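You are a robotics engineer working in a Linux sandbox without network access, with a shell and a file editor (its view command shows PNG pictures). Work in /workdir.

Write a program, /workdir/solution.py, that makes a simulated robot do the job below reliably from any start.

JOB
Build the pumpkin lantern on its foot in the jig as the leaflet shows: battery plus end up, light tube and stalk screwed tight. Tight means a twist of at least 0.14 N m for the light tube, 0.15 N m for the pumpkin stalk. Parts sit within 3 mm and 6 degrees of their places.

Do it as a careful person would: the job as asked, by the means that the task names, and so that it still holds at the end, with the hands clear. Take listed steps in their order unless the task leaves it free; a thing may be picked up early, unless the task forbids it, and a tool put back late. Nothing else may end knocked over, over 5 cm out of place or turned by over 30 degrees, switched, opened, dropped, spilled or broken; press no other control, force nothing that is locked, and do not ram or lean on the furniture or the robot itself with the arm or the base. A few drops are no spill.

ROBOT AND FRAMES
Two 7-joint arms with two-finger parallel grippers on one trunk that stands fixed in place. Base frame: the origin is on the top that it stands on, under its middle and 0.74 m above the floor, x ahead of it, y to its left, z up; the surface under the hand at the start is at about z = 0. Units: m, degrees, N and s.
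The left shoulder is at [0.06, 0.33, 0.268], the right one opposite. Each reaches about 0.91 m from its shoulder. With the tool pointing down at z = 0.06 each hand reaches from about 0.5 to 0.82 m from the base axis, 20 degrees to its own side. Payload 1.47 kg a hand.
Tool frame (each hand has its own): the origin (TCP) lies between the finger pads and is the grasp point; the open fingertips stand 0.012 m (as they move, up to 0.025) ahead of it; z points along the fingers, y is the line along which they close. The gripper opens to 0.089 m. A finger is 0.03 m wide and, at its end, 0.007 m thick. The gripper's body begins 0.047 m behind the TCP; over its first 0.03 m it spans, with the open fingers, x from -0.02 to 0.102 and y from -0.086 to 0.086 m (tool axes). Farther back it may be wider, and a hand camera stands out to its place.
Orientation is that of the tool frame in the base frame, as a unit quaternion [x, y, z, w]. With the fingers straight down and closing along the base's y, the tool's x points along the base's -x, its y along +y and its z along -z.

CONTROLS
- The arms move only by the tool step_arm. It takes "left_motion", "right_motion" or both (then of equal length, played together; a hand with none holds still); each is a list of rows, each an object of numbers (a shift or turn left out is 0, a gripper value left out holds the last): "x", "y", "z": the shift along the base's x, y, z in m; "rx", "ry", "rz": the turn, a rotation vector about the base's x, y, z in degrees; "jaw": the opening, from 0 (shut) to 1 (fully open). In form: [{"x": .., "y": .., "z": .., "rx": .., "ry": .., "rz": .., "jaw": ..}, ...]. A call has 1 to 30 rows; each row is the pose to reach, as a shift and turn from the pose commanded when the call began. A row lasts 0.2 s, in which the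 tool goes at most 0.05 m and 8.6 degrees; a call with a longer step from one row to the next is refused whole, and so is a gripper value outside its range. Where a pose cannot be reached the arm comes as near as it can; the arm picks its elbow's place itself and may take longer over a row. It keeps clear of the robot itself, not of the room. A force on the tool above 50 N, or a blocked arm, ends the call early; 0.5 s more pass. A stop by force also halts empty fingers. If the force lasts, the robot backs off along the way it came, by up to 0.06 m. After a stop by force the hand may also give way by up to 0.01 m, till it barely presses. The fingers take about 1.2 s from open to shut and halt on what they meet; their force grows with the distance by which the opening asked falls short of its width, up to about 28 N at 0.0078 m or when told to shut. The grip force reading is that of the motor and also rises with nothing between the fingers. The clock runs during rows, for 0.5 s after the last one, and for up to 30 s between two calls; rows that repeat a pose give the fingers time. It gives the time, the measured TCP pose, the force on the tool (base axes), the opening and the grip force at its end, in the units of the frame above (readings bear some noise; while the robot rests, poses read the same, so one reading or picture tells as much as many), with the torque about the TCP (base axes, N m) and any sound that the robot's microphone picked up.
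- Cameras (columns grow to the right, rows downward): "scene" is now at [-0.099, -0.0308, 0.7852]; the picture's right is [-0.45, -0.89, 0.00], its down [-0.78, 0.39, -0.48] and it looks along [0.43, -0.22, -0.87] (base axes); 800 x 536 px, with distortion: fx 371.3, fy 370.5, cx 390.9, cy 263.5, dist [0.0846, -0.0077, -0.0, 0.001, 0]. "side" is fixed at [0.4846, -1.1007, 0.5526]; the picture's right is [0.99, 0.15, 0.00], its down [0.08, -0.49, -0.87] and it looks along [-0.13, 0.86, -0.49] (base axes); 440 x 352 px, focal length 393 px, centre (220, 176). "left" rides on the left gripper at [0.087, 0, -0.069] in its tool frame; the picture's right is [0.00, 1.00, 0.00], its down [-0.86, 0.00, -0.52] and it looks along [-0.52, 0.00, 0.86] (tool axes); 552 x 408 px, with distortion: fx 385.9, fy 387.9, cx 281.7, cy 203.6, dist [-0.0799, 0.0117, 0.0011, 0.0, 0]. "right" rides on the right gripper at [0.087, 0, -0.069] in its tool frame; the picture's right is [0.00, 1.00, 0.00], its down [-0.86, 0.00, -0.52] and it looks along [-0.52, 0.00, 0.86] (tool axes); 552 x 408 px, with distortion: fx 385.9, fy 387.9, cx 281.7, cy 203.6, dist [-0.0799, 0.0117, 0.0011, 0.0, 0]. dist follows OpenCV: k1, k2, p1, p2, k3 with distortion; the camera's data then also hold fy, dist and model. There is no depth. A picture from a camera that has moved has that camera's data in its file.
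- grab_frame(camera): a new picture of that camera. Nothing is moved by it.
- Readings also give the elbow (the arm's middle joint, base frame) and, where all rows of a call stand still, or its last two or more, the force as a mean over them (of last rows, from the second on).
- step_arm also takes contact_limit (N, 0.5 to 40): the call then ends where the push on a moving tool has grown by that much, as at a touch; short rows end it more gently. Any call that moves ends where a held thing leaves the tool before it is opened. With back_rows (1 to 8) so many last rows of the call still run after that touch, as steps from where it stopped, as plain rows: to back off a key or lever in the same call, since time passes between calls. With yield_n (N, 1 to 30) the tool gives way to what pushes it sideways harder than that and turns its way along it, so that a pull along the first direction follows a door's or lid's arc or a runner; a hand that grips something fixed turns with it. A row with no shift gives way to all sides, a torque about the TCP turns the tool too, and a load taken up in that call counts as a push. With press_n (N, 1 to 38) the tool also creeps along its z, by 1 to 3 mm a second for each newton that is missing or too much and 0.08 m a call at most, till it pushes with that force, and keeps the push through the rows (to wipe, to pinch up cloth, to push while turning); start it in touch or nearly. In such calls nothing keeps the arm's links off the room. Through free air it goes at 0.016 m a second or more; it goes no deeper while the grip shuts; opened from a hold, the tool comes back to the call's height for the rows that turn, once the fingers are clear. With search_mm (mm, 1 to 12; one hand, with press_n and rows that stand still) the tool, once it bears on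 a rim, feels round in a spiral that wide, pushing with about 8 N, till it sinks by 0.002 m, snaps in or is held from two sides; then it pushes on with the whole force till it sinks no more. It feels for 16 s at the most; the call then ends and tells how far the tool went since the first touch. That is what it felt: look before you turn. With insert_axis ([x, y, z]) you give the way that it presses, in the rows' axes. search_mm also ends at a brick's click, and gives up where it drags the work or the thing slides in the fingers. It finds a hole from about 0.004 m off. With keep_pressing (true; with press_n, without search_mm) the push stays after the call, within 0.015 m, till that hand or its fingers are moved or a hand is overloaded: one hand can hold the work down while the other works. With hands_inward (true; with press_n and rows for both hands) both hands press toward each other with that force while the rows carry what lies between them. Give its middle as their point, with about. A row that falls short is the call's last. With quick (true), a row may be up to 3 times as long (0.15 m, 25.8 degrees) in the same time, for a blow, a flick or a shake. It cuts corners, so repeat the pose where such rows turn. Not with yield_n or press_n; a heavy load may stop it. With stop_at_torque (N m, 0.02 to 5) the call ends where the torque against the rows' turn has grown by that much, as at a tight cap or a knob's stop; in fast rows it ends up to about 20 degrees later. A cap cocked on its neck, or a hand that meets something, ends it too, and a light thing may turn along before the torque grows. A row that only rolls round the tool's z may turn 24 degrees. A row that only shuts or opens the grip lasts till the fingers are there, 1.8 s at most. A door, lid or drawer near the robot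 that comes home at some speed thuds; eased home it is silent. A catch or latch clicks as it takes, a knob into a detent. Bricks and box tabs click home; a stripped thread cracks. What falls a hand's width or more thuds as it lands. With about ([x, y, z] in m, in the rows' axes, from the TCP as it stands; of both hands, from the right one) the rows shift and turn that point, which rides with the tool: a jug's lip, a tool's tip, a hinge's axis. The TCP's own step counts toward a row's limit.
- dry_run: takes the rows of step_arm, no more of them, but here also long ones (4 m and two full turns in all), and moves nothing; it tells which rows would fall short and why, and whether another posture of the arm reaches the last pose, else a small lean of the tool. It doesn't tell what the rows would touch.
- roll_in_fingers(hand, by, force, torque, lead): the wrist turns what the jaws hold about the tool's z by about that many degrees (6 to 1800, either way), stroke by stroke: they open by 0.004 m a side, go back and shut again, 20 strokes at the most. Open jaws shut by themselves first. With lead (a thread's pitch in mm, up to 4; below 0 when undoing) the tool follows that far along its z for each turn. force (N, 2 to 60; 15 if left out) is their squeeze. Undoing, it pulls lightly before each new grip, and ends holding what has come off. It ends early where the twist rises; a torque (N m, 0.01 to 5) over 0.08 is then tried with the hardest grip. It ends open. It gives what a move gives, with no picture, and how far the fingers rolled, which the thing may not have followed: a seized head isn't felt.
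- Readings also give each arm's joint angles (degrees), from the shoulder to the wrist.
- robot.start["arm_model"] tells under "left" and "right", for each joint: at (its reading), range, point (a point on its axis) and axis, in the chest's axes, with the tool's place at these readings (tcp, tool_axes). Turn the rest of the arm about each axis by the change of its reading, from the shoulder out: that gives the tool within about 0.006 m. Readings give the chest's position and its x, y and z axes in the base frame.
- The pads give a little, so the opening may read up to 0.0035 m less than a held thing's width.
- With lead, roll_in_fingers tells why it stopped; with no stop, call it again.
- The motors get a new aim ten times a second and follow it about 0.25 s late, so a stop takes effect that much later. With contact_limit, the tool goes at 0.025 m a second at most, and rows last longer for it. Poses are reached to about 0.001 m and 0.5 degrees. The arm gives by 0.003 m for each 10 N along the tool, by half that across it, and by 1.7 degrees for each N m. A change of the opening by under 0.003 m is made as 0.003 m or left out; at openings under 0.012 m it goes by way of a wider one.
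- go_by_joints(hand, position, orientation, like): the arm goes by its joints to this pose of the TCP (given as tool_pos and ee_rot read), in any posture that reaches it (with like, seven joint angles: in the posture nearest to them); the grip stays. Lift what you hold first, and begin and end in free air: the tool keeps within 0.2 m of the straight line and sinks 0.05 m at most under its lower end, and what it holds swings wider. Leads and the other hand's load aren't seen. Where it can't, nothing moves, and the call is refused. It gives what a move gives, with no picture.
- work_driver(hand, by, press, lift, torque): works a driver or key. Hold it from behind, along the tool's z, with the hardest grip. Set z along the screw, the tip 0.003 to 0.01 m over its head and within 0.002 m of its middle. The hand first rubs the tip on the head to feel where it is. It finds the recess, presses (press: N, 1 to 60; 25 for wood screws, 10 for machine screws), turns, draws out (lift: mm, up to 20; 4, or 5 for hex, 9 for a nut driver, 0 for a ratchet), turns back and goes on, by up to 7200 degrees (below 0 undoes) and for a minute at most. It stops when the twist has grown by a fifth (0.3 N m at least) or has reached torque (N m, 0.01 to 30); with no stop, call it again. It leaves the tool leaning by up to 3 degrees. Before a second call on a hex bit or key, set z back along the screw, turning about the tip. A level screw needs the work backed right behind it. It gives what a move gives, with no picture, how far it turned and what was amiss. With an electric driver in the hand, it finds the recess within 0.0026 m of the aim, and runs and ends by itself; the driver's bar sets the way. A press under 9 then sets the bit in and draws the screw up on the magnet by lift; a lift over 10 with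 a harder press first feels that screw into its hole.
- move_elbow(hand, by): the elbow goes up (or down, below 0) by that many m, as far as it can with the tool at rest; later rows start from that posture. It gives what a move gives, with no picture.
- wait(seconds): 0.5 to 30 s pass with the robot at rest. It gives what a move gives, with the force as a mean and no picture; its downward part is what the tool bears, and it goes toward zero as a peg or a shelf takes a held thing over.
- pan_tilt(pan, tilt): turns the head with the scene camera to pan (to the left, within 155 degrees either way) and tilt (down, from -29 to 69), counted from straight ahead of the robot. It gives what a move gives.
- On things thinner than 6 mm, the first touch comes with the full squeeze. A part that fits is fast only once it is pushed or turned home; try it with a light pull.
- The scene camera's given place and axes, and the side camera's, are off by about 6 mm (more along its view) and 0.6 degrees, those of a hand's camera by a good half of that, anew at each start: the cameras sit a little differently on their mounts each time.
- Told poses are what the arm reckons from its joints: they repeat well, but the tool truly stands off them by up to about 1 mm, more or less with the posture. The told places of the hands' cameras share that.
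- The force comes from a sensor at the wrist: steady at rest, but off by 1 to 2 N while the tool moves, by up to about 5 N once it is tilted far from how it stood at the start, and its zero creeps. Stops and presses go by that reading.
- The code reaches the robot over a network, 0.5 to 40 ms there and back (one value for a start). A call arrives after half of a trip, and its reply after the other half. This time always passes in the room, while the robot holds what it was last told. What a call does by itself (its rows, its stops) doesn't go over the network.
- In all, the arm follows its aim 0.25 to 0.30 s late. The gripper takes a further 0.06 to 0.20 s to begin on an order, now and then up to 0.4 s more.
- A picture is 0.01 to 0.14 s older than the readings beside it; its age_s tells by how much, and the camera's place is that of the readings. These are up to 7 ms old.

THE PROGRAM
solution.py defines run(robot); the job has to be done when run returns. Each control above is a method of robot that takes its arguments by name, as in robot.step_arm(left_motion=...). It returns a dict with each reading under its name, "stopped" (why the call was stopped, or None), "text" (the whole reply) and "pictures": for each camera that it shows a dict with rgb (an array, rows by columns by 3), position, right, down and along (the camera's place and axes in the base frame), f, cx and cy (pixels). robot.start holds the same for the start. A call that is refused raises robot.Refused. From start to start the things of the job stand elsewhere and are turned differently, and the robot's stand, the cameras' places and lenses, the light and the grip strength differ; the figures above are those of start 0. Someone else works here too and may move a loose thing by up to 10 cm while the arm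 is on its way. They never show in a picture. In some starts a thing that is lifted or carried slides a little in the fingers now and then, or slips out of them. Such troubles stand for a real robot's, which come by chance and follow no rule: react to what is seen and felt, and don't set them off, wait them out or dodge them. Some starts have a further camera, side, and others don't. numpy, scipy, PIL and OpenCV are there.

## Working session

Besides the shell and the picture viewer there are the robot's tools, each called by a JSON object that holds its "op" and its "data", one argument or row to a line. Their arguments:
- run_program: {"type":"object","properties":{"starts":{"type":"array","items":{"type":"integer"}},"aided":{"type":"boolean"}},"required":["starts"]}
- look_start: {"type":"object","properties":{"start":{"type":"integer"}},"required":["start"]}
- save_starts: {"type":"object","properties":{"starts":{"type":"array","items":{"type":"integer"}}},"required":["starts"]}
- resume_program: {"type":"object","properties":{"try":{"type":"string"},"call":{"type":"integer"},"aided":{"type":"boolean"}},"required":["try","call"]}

Start 0 reads:
t: 0.0
left_tool_pos: [0.388, -0.053, 0.3245]
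left_ee_rot: [-0.001, 1.0, 0.0, 0.0]
left_ft_force: [0.0, 0.0, 0.0]
left_moment: [0.0, 0.0, 0.0]
left_grip_width: 0.089
left_gripper_force: 0.1
left_joint angles: [43.1, 4.9, 6.6, 95.3, -0.6, 79.8, -130.1]
left_elbow: [0.1121, 0.2729, 0.555]
right_tool_pos: [0.379, -0.4975, 0.3488]
right_ee_rot: [0.0, 1.0, 0.001, -0.001]
right_ft_force: [0.0, 0.0, 0.0]
right_moment: [0.0, 0.0, 0.0]
right_grip_width: 0.089
right_gripper_force: 0.1
right_joint angles: [-63.1, -26.2, 27.2, 119.0, 11.7, 84.9, 140.6]
right_elbow: [0.0422, -0.241, 0.5512]
chest position: [-0.0, 0.0002, 0.2681]
chest axes: [[1.0, 0.0002, 0.0], [-0.0002, 1.0, 0.0], [0.0, 0.0, 1.0]]
head pan, tilt: [-26.8, 61.0]
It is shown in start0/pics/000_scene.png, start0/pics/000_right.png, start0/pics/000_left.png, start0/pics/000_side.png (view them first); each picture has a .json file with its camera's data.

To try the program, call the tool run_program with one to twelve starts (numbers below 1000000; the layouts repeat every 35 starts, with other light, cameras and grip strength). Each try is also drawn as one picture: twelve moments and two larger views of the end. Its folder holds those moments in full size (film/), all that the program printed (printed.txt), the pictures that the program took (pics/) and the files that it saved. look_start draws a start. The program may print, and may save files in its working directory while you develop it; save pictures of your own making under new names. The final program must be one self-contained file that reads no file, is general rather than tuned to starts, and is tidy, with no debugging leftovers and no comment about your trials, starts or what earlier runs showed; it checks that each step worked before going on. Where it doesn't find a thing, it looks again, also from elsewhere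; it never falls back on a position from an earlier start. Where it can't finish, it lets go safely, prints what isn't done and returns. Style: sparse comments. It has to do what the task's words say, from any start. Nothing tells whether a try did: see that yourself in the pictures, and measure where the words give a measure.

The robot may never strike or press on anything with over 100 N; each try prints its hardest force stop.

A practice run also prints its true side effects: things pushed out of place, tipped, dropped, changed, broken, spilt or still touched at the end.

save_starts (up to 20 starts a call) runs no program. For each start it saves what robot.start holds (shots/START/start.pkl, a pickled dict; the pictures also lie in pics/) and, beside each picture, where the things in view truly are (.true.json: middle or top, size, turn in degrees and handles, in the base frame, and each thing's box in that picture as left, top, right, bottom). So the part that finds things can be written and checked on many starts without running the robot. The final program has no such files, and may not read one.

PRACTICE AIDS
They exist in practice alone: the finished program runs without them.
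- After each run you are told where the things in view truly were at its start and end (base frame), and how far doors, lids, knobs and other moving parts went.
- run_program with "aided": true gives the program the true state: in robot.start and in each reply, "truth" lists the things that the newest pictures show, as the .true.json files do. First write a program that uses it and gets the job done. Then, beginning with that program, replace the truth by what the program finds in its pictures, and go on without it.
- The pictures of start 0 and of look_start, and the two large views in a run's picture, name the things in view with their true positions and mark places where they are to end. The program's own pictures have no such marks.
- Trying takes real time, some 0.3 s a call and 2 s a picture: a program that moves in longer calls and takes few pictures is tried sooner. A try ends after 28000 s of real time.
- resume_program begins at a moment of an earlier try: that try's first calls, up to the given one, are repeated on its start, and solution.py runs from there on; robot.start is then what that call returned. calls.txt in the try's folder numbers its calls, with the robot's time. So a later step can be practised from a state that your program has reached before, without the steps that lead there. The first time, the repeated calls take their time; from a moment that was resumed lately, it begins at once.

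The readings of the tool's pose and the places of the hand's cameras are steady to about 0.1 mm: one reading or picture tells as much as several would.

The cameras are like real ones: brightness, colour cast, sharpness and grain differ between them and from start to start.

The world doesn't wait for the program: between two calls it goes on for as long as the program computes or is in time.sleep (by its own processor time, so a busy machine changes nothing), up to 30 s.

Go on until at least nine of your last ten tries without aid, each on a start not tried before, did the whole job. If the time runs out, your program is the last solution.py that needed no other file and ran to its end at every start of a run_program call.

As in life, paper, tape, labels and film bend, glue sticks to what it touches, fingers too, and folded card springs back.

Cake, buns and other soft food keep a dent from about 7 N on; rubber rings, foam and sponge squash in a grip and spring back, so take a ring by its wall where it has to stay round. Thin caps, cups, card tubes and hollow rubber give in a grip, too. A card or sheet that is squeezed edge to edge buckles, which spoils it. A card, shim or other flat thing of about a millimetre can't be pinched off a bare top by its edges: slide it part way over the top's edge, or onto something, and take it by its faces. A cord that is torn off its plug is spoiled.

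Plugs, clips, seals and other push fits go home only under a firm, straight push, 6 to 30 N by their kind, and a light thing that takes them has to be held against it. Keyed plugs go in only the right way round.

```bash
cd /workdir; ls -laR . | head -50; cat start0/pics/*.json; nproc; free -g; python3 -c "import cv2, scipy, numpy; print(cv2.__version__, scipy.__version__, numpy.__version__)"
```

```text
.:
total 16
drwxr-xr-x  4 agent agent 4096 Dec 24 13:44 .
drwxr-xr-x 22 root  root  4096 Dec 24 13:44 ..
drwxr-xr-x  2 agent agent 4096 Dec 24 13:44 pics
drwxr-xr-x  3 agent agent 4096 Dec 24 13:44 start0

./pics:
total 8
drwxr-xr-x 2 agent agent 4096 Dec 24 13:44 .
drwxr-xr-x 4 agent agent 4096 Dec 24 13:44 ..

./start0:
total 12
drwxr-xr-x 3 agent agent 4096 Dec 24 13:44 .
drwxr-xr-x 4 agent agent 4096 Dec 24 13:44 ..
drwxr-xr-x 2 agent agent 4096 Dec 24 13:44 pics

./start0/pics:
total 1380
drwxr-xr-x 2 agent agent   4096 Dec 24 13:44 .
drwxr-xr-x 3 agent agent   4096 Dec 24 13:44 ..
-rw-r--r-- 1 agent agent    271 Jan  1  1970 000_left.json
-rw-r--r-- 1 agent agent 330897 Jan  1  1970 000_left.png
-rw-r--r-- 1 agent agent    271 Jan  1  1970 000_right.json
-rw-r--r-- 1 agent agent 253647 Jan  1  1970 000_right.png
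-rw-r--r-- 1 agent agent    273 Jan  1  1970 000_scene.json
-rw-r--r-- 1 agent agent 574060 Jan  1  1970 000_scene.png
-rw-r--r-- 1 agent agent    198 Jan  1  1970 000_side.json
-rw-r--r-- 1 agent agent 222453 Jan  1  1970 000_side.png
{"position": [0.3008, -0.0536, 0.3937], "right": [-0.0016, 1.0, 0.0003], "down": [0.8557, 0.0012, 0.5174], "along": [0.5174, 0.0011, -0.8557], "f": 385.9, "cx": 281.7, "cy": 203.6, "fy": 387.9, "dist": [-0.0799, 0.0117, 0.0011, 0.0, 0], "model": "radial", "age_s": 0.038}{"position": [0.2922, -0.4982, 0.4179], "right": [0.0003, 1.0, 0.0022], "down": [0.8567, -0.0015, 0.5159], "along": [0.5159, 0.0018, -0.8566], "f": 385.9, "cx": 281.7, "cy": 203.6, "fy": 387.9, "dist": [-0.0799, 0.0117, 0.0011, 0.0, 0], "model": "radial", "age_s": 0.028}{"position": [-0.099, -0.0308, 0.7852], "right": [-0.4504, -0.8928, 0.0], "down": [-0.781, 0.394, -0.4846], "along": [0.4326, -0.2182, -0.8748], "f": 371.3, "cx": 390.9, "cy": 263.5, "fy": 370.5, "dist": [0.0846, -0.0077, -0.0, 0.001, 0], "model": "radial", "age_s": 0.048}{"position": [0.4846, -1.1007, 0.5526], "right": [0.9883, 0.1524, 0.0], "down": [0.0751, -0.4871, -0.8701], "along": [-0.1326, 0.8599, -0.4929], "f": 392.8, "cx": 220.0, "cy": 176.0, "age_s": 0.064}2
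               total        used        free      shared  buff/cache   available
Mem:               3           0           3           0           0           3
Swap:              0           0           0
4.12.0 1.16.1 2.3.5
```

View /workdir/start0/pics/000_scene.png

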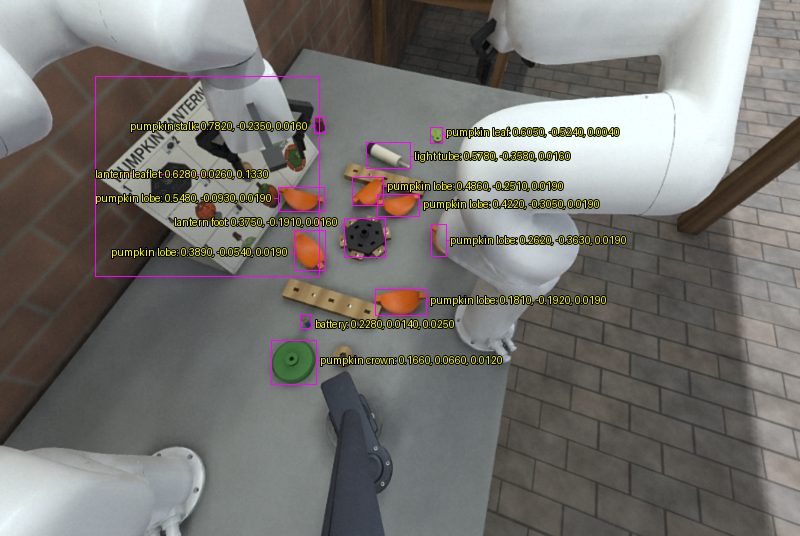

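View /workdir/start0/pics/000_right.png

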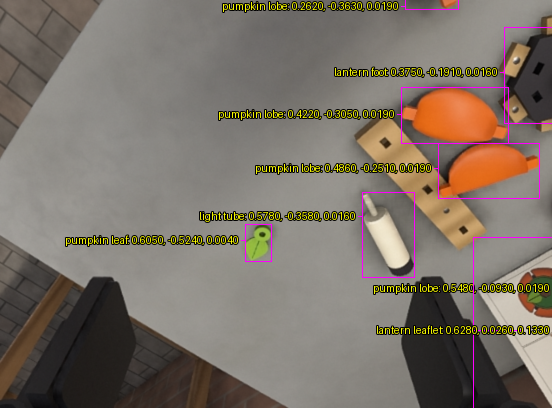

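View /workdir/start0/pics/000_left.png

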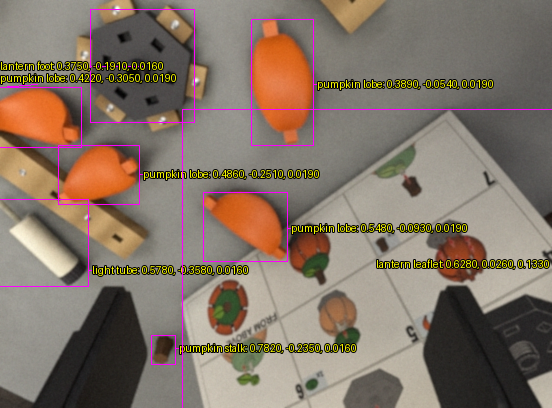

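View /workdir/start0/pics/000_side.png

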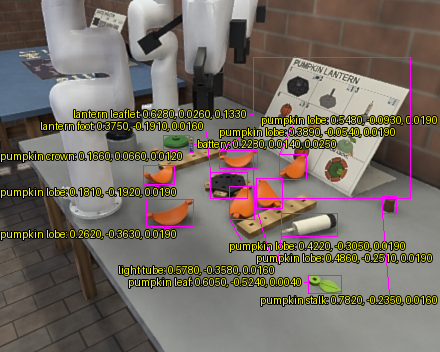

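{"op": "save_starts", "data": {
  "starts": [0,1,2,3,4,5,6,7,8,9,10,11,12,13,14,15,16,17,18,19]
}}

```text
shots/0: start.pkl, pics/000_scene.true.json, pics/000_right.true.json, pics/000_left.true.json, pics/000_side.true.json
shots/1: start.pkl, pics/000_scene.true.json, pics/000_right.true.json, pics/000_left.true.json, pics/000_side.true.json
shots/2: start.pkl, pics/000_scene.true.json, pics/000_right.true.json, pics/000_left.true.json, pics/000_side.true.json
shots/3: start.pkl, pics/000_scene.true.json, pics/000_right.true.json, pics/000_left.true.json, pics/000_side.true.json
shots/4: start.pkl, pics/000_scene.true.json, pics/000_right.true.json, pics/000_left.true.json, pics/000_side.true.json
shots/5: start.pkl, pics/000_scene.true.json, pics/000_right.true.json, pics/000_left.true.json, pics/000_side.true.json
shots/6: start.pkl, pics/000_scene.true.json, pics/000_right.true.json, pics/000_left.true.json, pics/000_side.true.json
shots/7: start.pkl, pics/000_scene.true.json, pics/000_right.true.json, pics/000_left.true.json, pics/000_side.true.json
shots/8: start.pkl, pics/000_scene.true.json, pics/000_right.true.json, pics/000_left.true.json, pics/000_side.true.json
shots/9: start.pkl, pics/000_scene.true.json, pics/000_right.true.json, pics/000_left.true.json, pics/000_side.true.json
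shots/10: start.pkl, pics/000_scene.true.json, pics/000_right.true.json, pics/000_left.true.json, pics/000_side.true.json
shots/11: start.pkl, pics/000_scene.true.json, pics/000_right.true.json, pics/000_left.true.json, pics/000_side.true.json
shots/12: start.pkl, pics/000_scene.true.json, pics/000_right.true.json, pics/000_left.true.json, pics/000_side.true.json
shots/13: start.pkl, pics/000_scene.true.json, pics/000_right.true.json, pics/000_left.true.json, pics/000_side.true.json
shots/14: start.pkl, pics/000_scene.true.json, pics/000_right.true.json, pics/000_left.true.json, pics/000_side.true.json
shots/15: start.pkl, pics/000_scene.true.json, pics/000_right.true.json, pics/000_left.true.json, pics/000_side.true.json
shots/16: start.pkl, pics/000_scene.true.json, pics/000_right.true.json, pics/000_left.true.json, pics/000_side.true.json
shots/17: start.pkl, pics/000_scene.true.json, pics/000_right.true.json, pics/000_left.true.json, pics/000_side.true.json
shots/18: start.pkl, pics/000_scene.true.json, pics/000_right.true.json, pics/000_left.true.json, pics/000_side.true.json
shots/19: start.pkl, pics/000_scene.true.json, pics/000_right.true.json, pics/000_left.true.json, pics/000_side.true.json
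```

{"op": "look_start", "data": {
  "start": 1
}}

```text
t: 0.0
left_tool_pos: [0.4597, 0.454, 0.2723]
left_ee_rot: [0.0, 1.0, 0.0, 0.0]
left_ft_force: [0.0, 0.0, 0.0]
left_moment: [0.0, 0.0, 0.0]
left_grip_width: 0.0889
left_gripper_force: 0.2
left_joint angles: [-78.9, -20.7, 54.2, 121.0, 17.5, 72.3, 148.0]
left_elbow: [0.0871, 0.2481, 0.5529]
right_tool_pos: [0.4955, 0.0123, 0.2398]
right_ee_rot: [0.0, 1.0, 0.0, 0.0]
right_ft_force: [0.0, 0.0, 0.0]
right_moment: [0.0, 0.0, 0.0]
right_grip_width: 0.0889
right_gripper_force: 0.0
right_joint angles: [22.6, 16.5, 17.9, 95.0, -5.3, 69.4, -138.3]
right_elbow: [0.1751, -0.265, 0.5349]
chest position: [0.0, -0.0001, 0.2678]
chest axes: [[1.0, 0.0, 0.0], [0.0, 1.0, 0.0], [0.0, 0.0, 1.0]]
head pan, tilt: [9.5, 57.2]
pictures: runs/002_start1/pics/000_scene.png, runs/002_start1/pics/000_right.png, runs/002_start1/pics/000_left.png, runs/002_start1/pics/000_side.png
```

```bash
cd /workdir; ls shots/0 shots/0/pics runs runs/*; cat shots/0/pics/000_scene.true.json; python3 -c "
import pickle
d=pickle.load(open('shots/0/start.pkl','rb'))
for k,v in d.items():
    if k=='pictures':
        for c,p in v.items(): print(c,{a:(b.shape if hasattr(b,'shape') else b) for a,b in p.items()})
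    else: print(k,repr(v))
"; pip list 2>/dev/null
```

```text
runs:
002_start1

runs/002_start1:
pics

shots/0:
pics
start.pkl

shots/0/pics:
000_left.json
000_left.png
000_left.true.json
000_right.json
000_right.png
000_right.true.json
000_scene.json
000_scene.png
000_scene.true.json
000_side.json
000_side.png
000_side.true.json
{"time_s": 0.0, "things": [{"name": "battery", "centre": [0.228, 0.014, 0.025], "size": [0.014, 0.014, 0.05], "yaw": -60.0, "tilt": 0, "foot_top_z": [0.0, 0.051], "box": [300, 314, 311, 328]}, {"name": "pumpkin lobe", "centre": [0.181, -0.192, 0.019], "size": [0.039, 0.06, 0.112], "yaw": -117.0, "tilt": 79, "foot_top_z": [-0.01, 0.049], "box": [375, 289, 426, 315]}, {"name": "pumpkin lobe", "centre": [0.262, -0.363, 0.019], "size": [0.039, 0.06, 0.112], "yaw": 27.0, "tilt": 79, "foot_top_z": [-0.01, 0.049], "box": [431, 224, 446, 256]}, {"name": "pumpkin lobe", "centre": [0.389, -0.054, 0.019], "size": [0.039, 0.06, 0.112], "yaw": 11.0, "tilt": 79, "foot_top_z": [-0.01, 0.049], "box": [294, 230, 325, 270]}, {"name": "pumpkin lobe", "centre": [0.422, -0.305, 0.019], "size": [0.039, 0.06, 0.112], "yaw": 82.0, "tilt": 79, "foot_top_z": [-0.01, 0.049], "box": [377, 194, 419, 216]}, {"name": "pumpkin lobe", "centre": [0.486, -0.251, 0.019], "size": [0.039, 0.06, 0.112], "yaw": 116.0, "tilt": 83, "foot_top_z": [-0.007, 0.046], "box": [352, 177, 383, 205]}, {"name": "pumpkin lobe", "centre": [0.548, -0.093, 0.019], "size": [0.039, 0.06, 0.112], "yaw": 54.0, "tilt": 101, "foot_top_z": [-0.01, 0.049], "box": [278, 187, 324, 211]}, {"name": "pumpkin crown", "centre": [0.166, 0.066, 0.012], "size": [0.088, 0.087, 0.024], "yaw": 125.0, "tilt": 0, "foot_top_z": [0.0, 0.025], "box": [271, 340, 316, 384]}, {"name": "pumpkin leaf", "centre": [0.605, -0.524, 0.004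], "size": [0.063, 0.032, 0.008], "yaw": -19.0, "tilt": 0, "foot_top_z": [0.0, 0.008], "box": [430, 127, 442, 143]}, {"name": "light tube", "centre": [0.578, -0.358, 0.016], "size": [0.033, 0.032, 0.133], "yaw": -61.0, "tilt": 90, "foot_top_z": [0.0, 0.032], "box": [366, 142, 410, 168]}, {"name": "pumpkin stalk", "centre": [0.782, -0.235, 0.016], "size": [0.027, 0.027, 0.032], "yaw": -160.0, "tilt": 0, "foot_top_z": [0.0, 0.032], "box": [314, 117, 325, 133]}, {"name": "lantern foot", "centre": [0.375, -0.191, 0.016], "size": [0.092, 0.106, 0.032], "yaw": -45.0, "tilt": 0, "foot_top_z": [0.0, 0.032], "box": [344, 218, 385, 257]}, {"name": "lantern leaflet", "centre": [0.628, 0.026, 0.133], "size": [0.42, 0.193, 0.265], "yaw": -49.0, "tilt": 0, "foot_top_z": [0.0, 0.265], "box": [95, 76, 319, 276]}]}stopped None
text 't: 0.0\nleft_tool_pos: [0.388, -0.053, 0.3245]\nleft_ee_rot: [-0.001, 1.0, 0.0, 0.0]\nleft_ft_force: [0.0, 0.0, 0.0]\nleft_moment: [0.0, 0.0, 0.0]\nleft_grip_width: 0.089\nleft_gripper_force: 0.1\nleft_joint angles: [43.1, 4.9, 6.6, 95.3, -0.6, 79.8, -130.1]\nleft_elbow: [0.1121, 0.2729, 0.555]\nright_tool_pos: [0.379, -0.4975, 0.3488]\nright_ee_rot: [0.0, 1.0, 0.001, -0.001]\nright_ft_force: [0.0, 0.0, 0.0]\nright_moment: [0.0, 0.0, 0.0]\nright_grip_width: 0.089\nright_gripper_force: 0.1\nright_joint angles: [-63.1, -26.2, 27.2, 119.0, 11.7, 84.9, 140.6]\nright_elbow: [0.0422, -0.241, 0.5512]\nchest position: [-0.0, 0.0002, 0.2681]\nchest axes: [[1.0, 0.0002, 0.0], [-0.0002, 1.0, 0.0], [0.0, 0.0, 1.0]]\nhead pan, tilt: [-26.8, 61.0]'
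t 0.0
left_tool_pos [0.388, -0.053, 0.3245]
left_ee_rot [-0.001, 1.0, 0.0, 0.0]
left_ft_force [0.0, 0.0, 0.0]
left_moment [0.0, 0.0, 0.0]
left_grip_width 0.089
left_gripper_force 0.1
left_joint angles [43.1, 4.9, 6.6, 95.3, -0.6, 79.8, -130.1]
left_elbow [0.1121, 0.2729, 0.555]
right_tool_pos [0.379, -0.4975, 0.3488]
right_ee_rot [0.0, 1.0, 0.001, -0.001]
right_ft_force [0.0, 0.0, 0.0]
right_moment [0.0, 0.0, 0.0]
right_grip_width 0.089
right_gripper_force 0.1
right_joint angles [-63.1, -26.2, 27.2, 119.0, 11.7, 84.9, 140.6]
right_elbow [0.0422, -0.241, 0.5512]
chest position [-0.0, 0.0002, 0.2681]
chest axes [[1.0, 0.0002, 0.0], [-0.0002, 1.0, 0.0], [0.0, 0.0, 1.0]]
head pan, tilt [-26.8, 61.0]
scene {'position': (3,), 'right': (3,), 'down': (3,), 'along': (3,), 'f': 371.3, 'cx': 390.9, 'cy': 263.5, 'fy': 370.5, 'dist': (5,), 'model': 'radial', 'age_s': 0.048, 'rgb': (536, 800, 3)}
right {'position': (3,), 'right': (3,), 'down': (3,), 'along': (3,), 'f': 385.9, 'cx': 281.7, 'cy': 203.6, 'fy': 387.9, 'dist': (5,), 'model': 'radial', 'age_s': 0.028, 'rgb': (408, 552, 3)}
left {'position': (3,), 'right': (3,), 'down': (3,), 'along': (3,), 'f': 385.9, 'cx': 281.7, 'cy': 203.6, 'fy': 387.9, 'dist': (5,), 'model': 'radial', 'age_s': 0.038, 'rgb': (408, 552, 3)}
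side {'position': (3,), 'right': (3,), 'down': (3,), 'along': (3,), 'f': 392.8, 'cx': 220.0, 'cy': 176.0, 'age_s': 0.064, 'rgb': (352, 440, 3)}
arm_model {'left': {'at': [43.15, 4.93, 6.62, 95.28, -0.57, 79.82, -130.08], 'range': [[-175.0, 175.0], [-116.0, 118.0], [-175.0, 175.0], [-3.0, 181.0], [-175.0, 175.0], [-95.0, 178.0], [-175.0, 175.0]], 'point': [[0.06, 0.33, 0.0], [0.06, 0.33, 0.0], [0.0784, 0.3128, 0.292], [0.1121, 0.2728, 0.2875], [0.3389, 0.0052, 0.3032], [0.3389, 0.0052, 0.3032], [0.388, -0.0529, 0.2062]], 'axis': [[0.0, 0.0, -1.0], [0.6839, 0.7296, 0.0], [-0.0627, 0.0588, -0.9963], [0.7632, 0.6461, -0.0099], [-0.6347, 0.7523, 0.1767], [0.7643, 0.6448, -0.0002], [0.0, 0.0002, 1.0]], 'slides': [False, False, False, False, False, False, False], 'tcp': [0.3879, -0.0529, 0.0564], 'tool_axes': [[-1.0, -0.0012, 0.0], [-0.0012, 1.0, -0.0002], [0.0, -0.0002, -1.0]]}, 'right': {'at': [-63.11, -26.23, 27.22, 118.99, 11.75, 84.91, 140.61], 'range': [[-175.0, 175.0], [-116.0, 118.0], [-175.0, 175.0], [-3.0, 181.0], [-175.0, 175.0], [-95.0, 178.0], [-175.0, 175.0]], 'point': [[0.06, -0.33, 0.0], [0.06, -0.33, 0.0], [0.0014, -0.2145, 0.2629], [0.0418, -0.241, 0.2835], [0.3206, -0.4498, 0.3279], [0.3206, -0.4498, 0.3279], [0.3792, -0.4979, 0.2307]], 'axis': [[0.0, 0.0, 1.0], [0.8919, 0.4523, 0.0], [-0.1999, 0.3942, 0.897], [0.6075, 0.7681, -0.2022], [0.7693, -0.6324, -0.0909], [0.635, 0.7725, 0.0006], [-0.0014, 0.0019, -1.0]], 'slides': [False, False, False, False, False, False, False], 'tcp': [0.379, -0.4976, 0.0809], 'tool_axes': [[-1.0, 0.0005, 0.0014], [0.0005, 1.0, 0.0019], [-0.0014, 0.0019, -1.0]]}}
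```

{"op": "save_starts", "data": {
  "starts": [20,21,22,23,24,25,26,27,28,29,30,31,32,33,34]
}}

```text
shots/20: start.pkl, pics/000_scene.true.json, pics/000_right.true.json, pics/000_left.true.json, pics/000_side.true.json
shots/21: start.pkl, pics/000_scene.true.json, pics/000_right.true.json, pics/000_left.true.json, pics/000_side.true.json
shots/22: start.pkl, pics/000_scene.true.json, pics/000_right.true.json, pics/000_left.true.json, pics/000_side.true.json
shots/23: start.pkl, pics/000_scene.true.json, pics/000_right.true.json, pics/000_left.true.json, pics/000_side.true.json
shots/24: start.pkl, pics/000_scene.true.json, pics/000_right.true.json, pics/000_left.true.json, pics/000_side.true.json
shots/25: start.pkl, pics/000_scene.true.json, pics/000_right.true.json, pics/000_left.true.json, pics/000_side.true.json
shots/26: start.pkl, pics/000_scene.true.json, pics/000_right.true.json, pics/000_left.true.json, pics/000_side.true.json
shots/27: start.pkl, pics/000_scene.true.json, pics/000_right.true.json, pics/000_left.true.json, pics/000_side.true.json
shots/28: start.pkl, pics/000_scene.true.json, pics/000_right.true.json, pics/000_left.true.json, pics/000_side.true.json
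shots/29: start.pkl, pics/000_scene.true.json, pics/000_right.true.json, pics/000_left.true.json, pics/000_side.true.json
shots/30: start.pkl, pics/000_scene.true.json, pics/000_right.true.json, pics/000_left.true.json, pics/000_side.true.json
shots/31: start.pkl, pics/000_scene.true.json, pics/000_right.true.json, pics/000_left.true.json, pics/000_side.true.json
shots/32: start.pkl, pics/000_scene.true.json, pics/000_right.true.json, pics/000_left.true.json, pics/000_side.true.json
shots/33: start.pkl, pics/000_scene.true.json, pics/000_right.true.json, pics/000_left.true.json, pics/000_side.true.json
shots/34: start.pkl, pics/000_scene.true.json, pics/000_right.true.json, pics/000_left.true.json, pics/000_side.true.json
```

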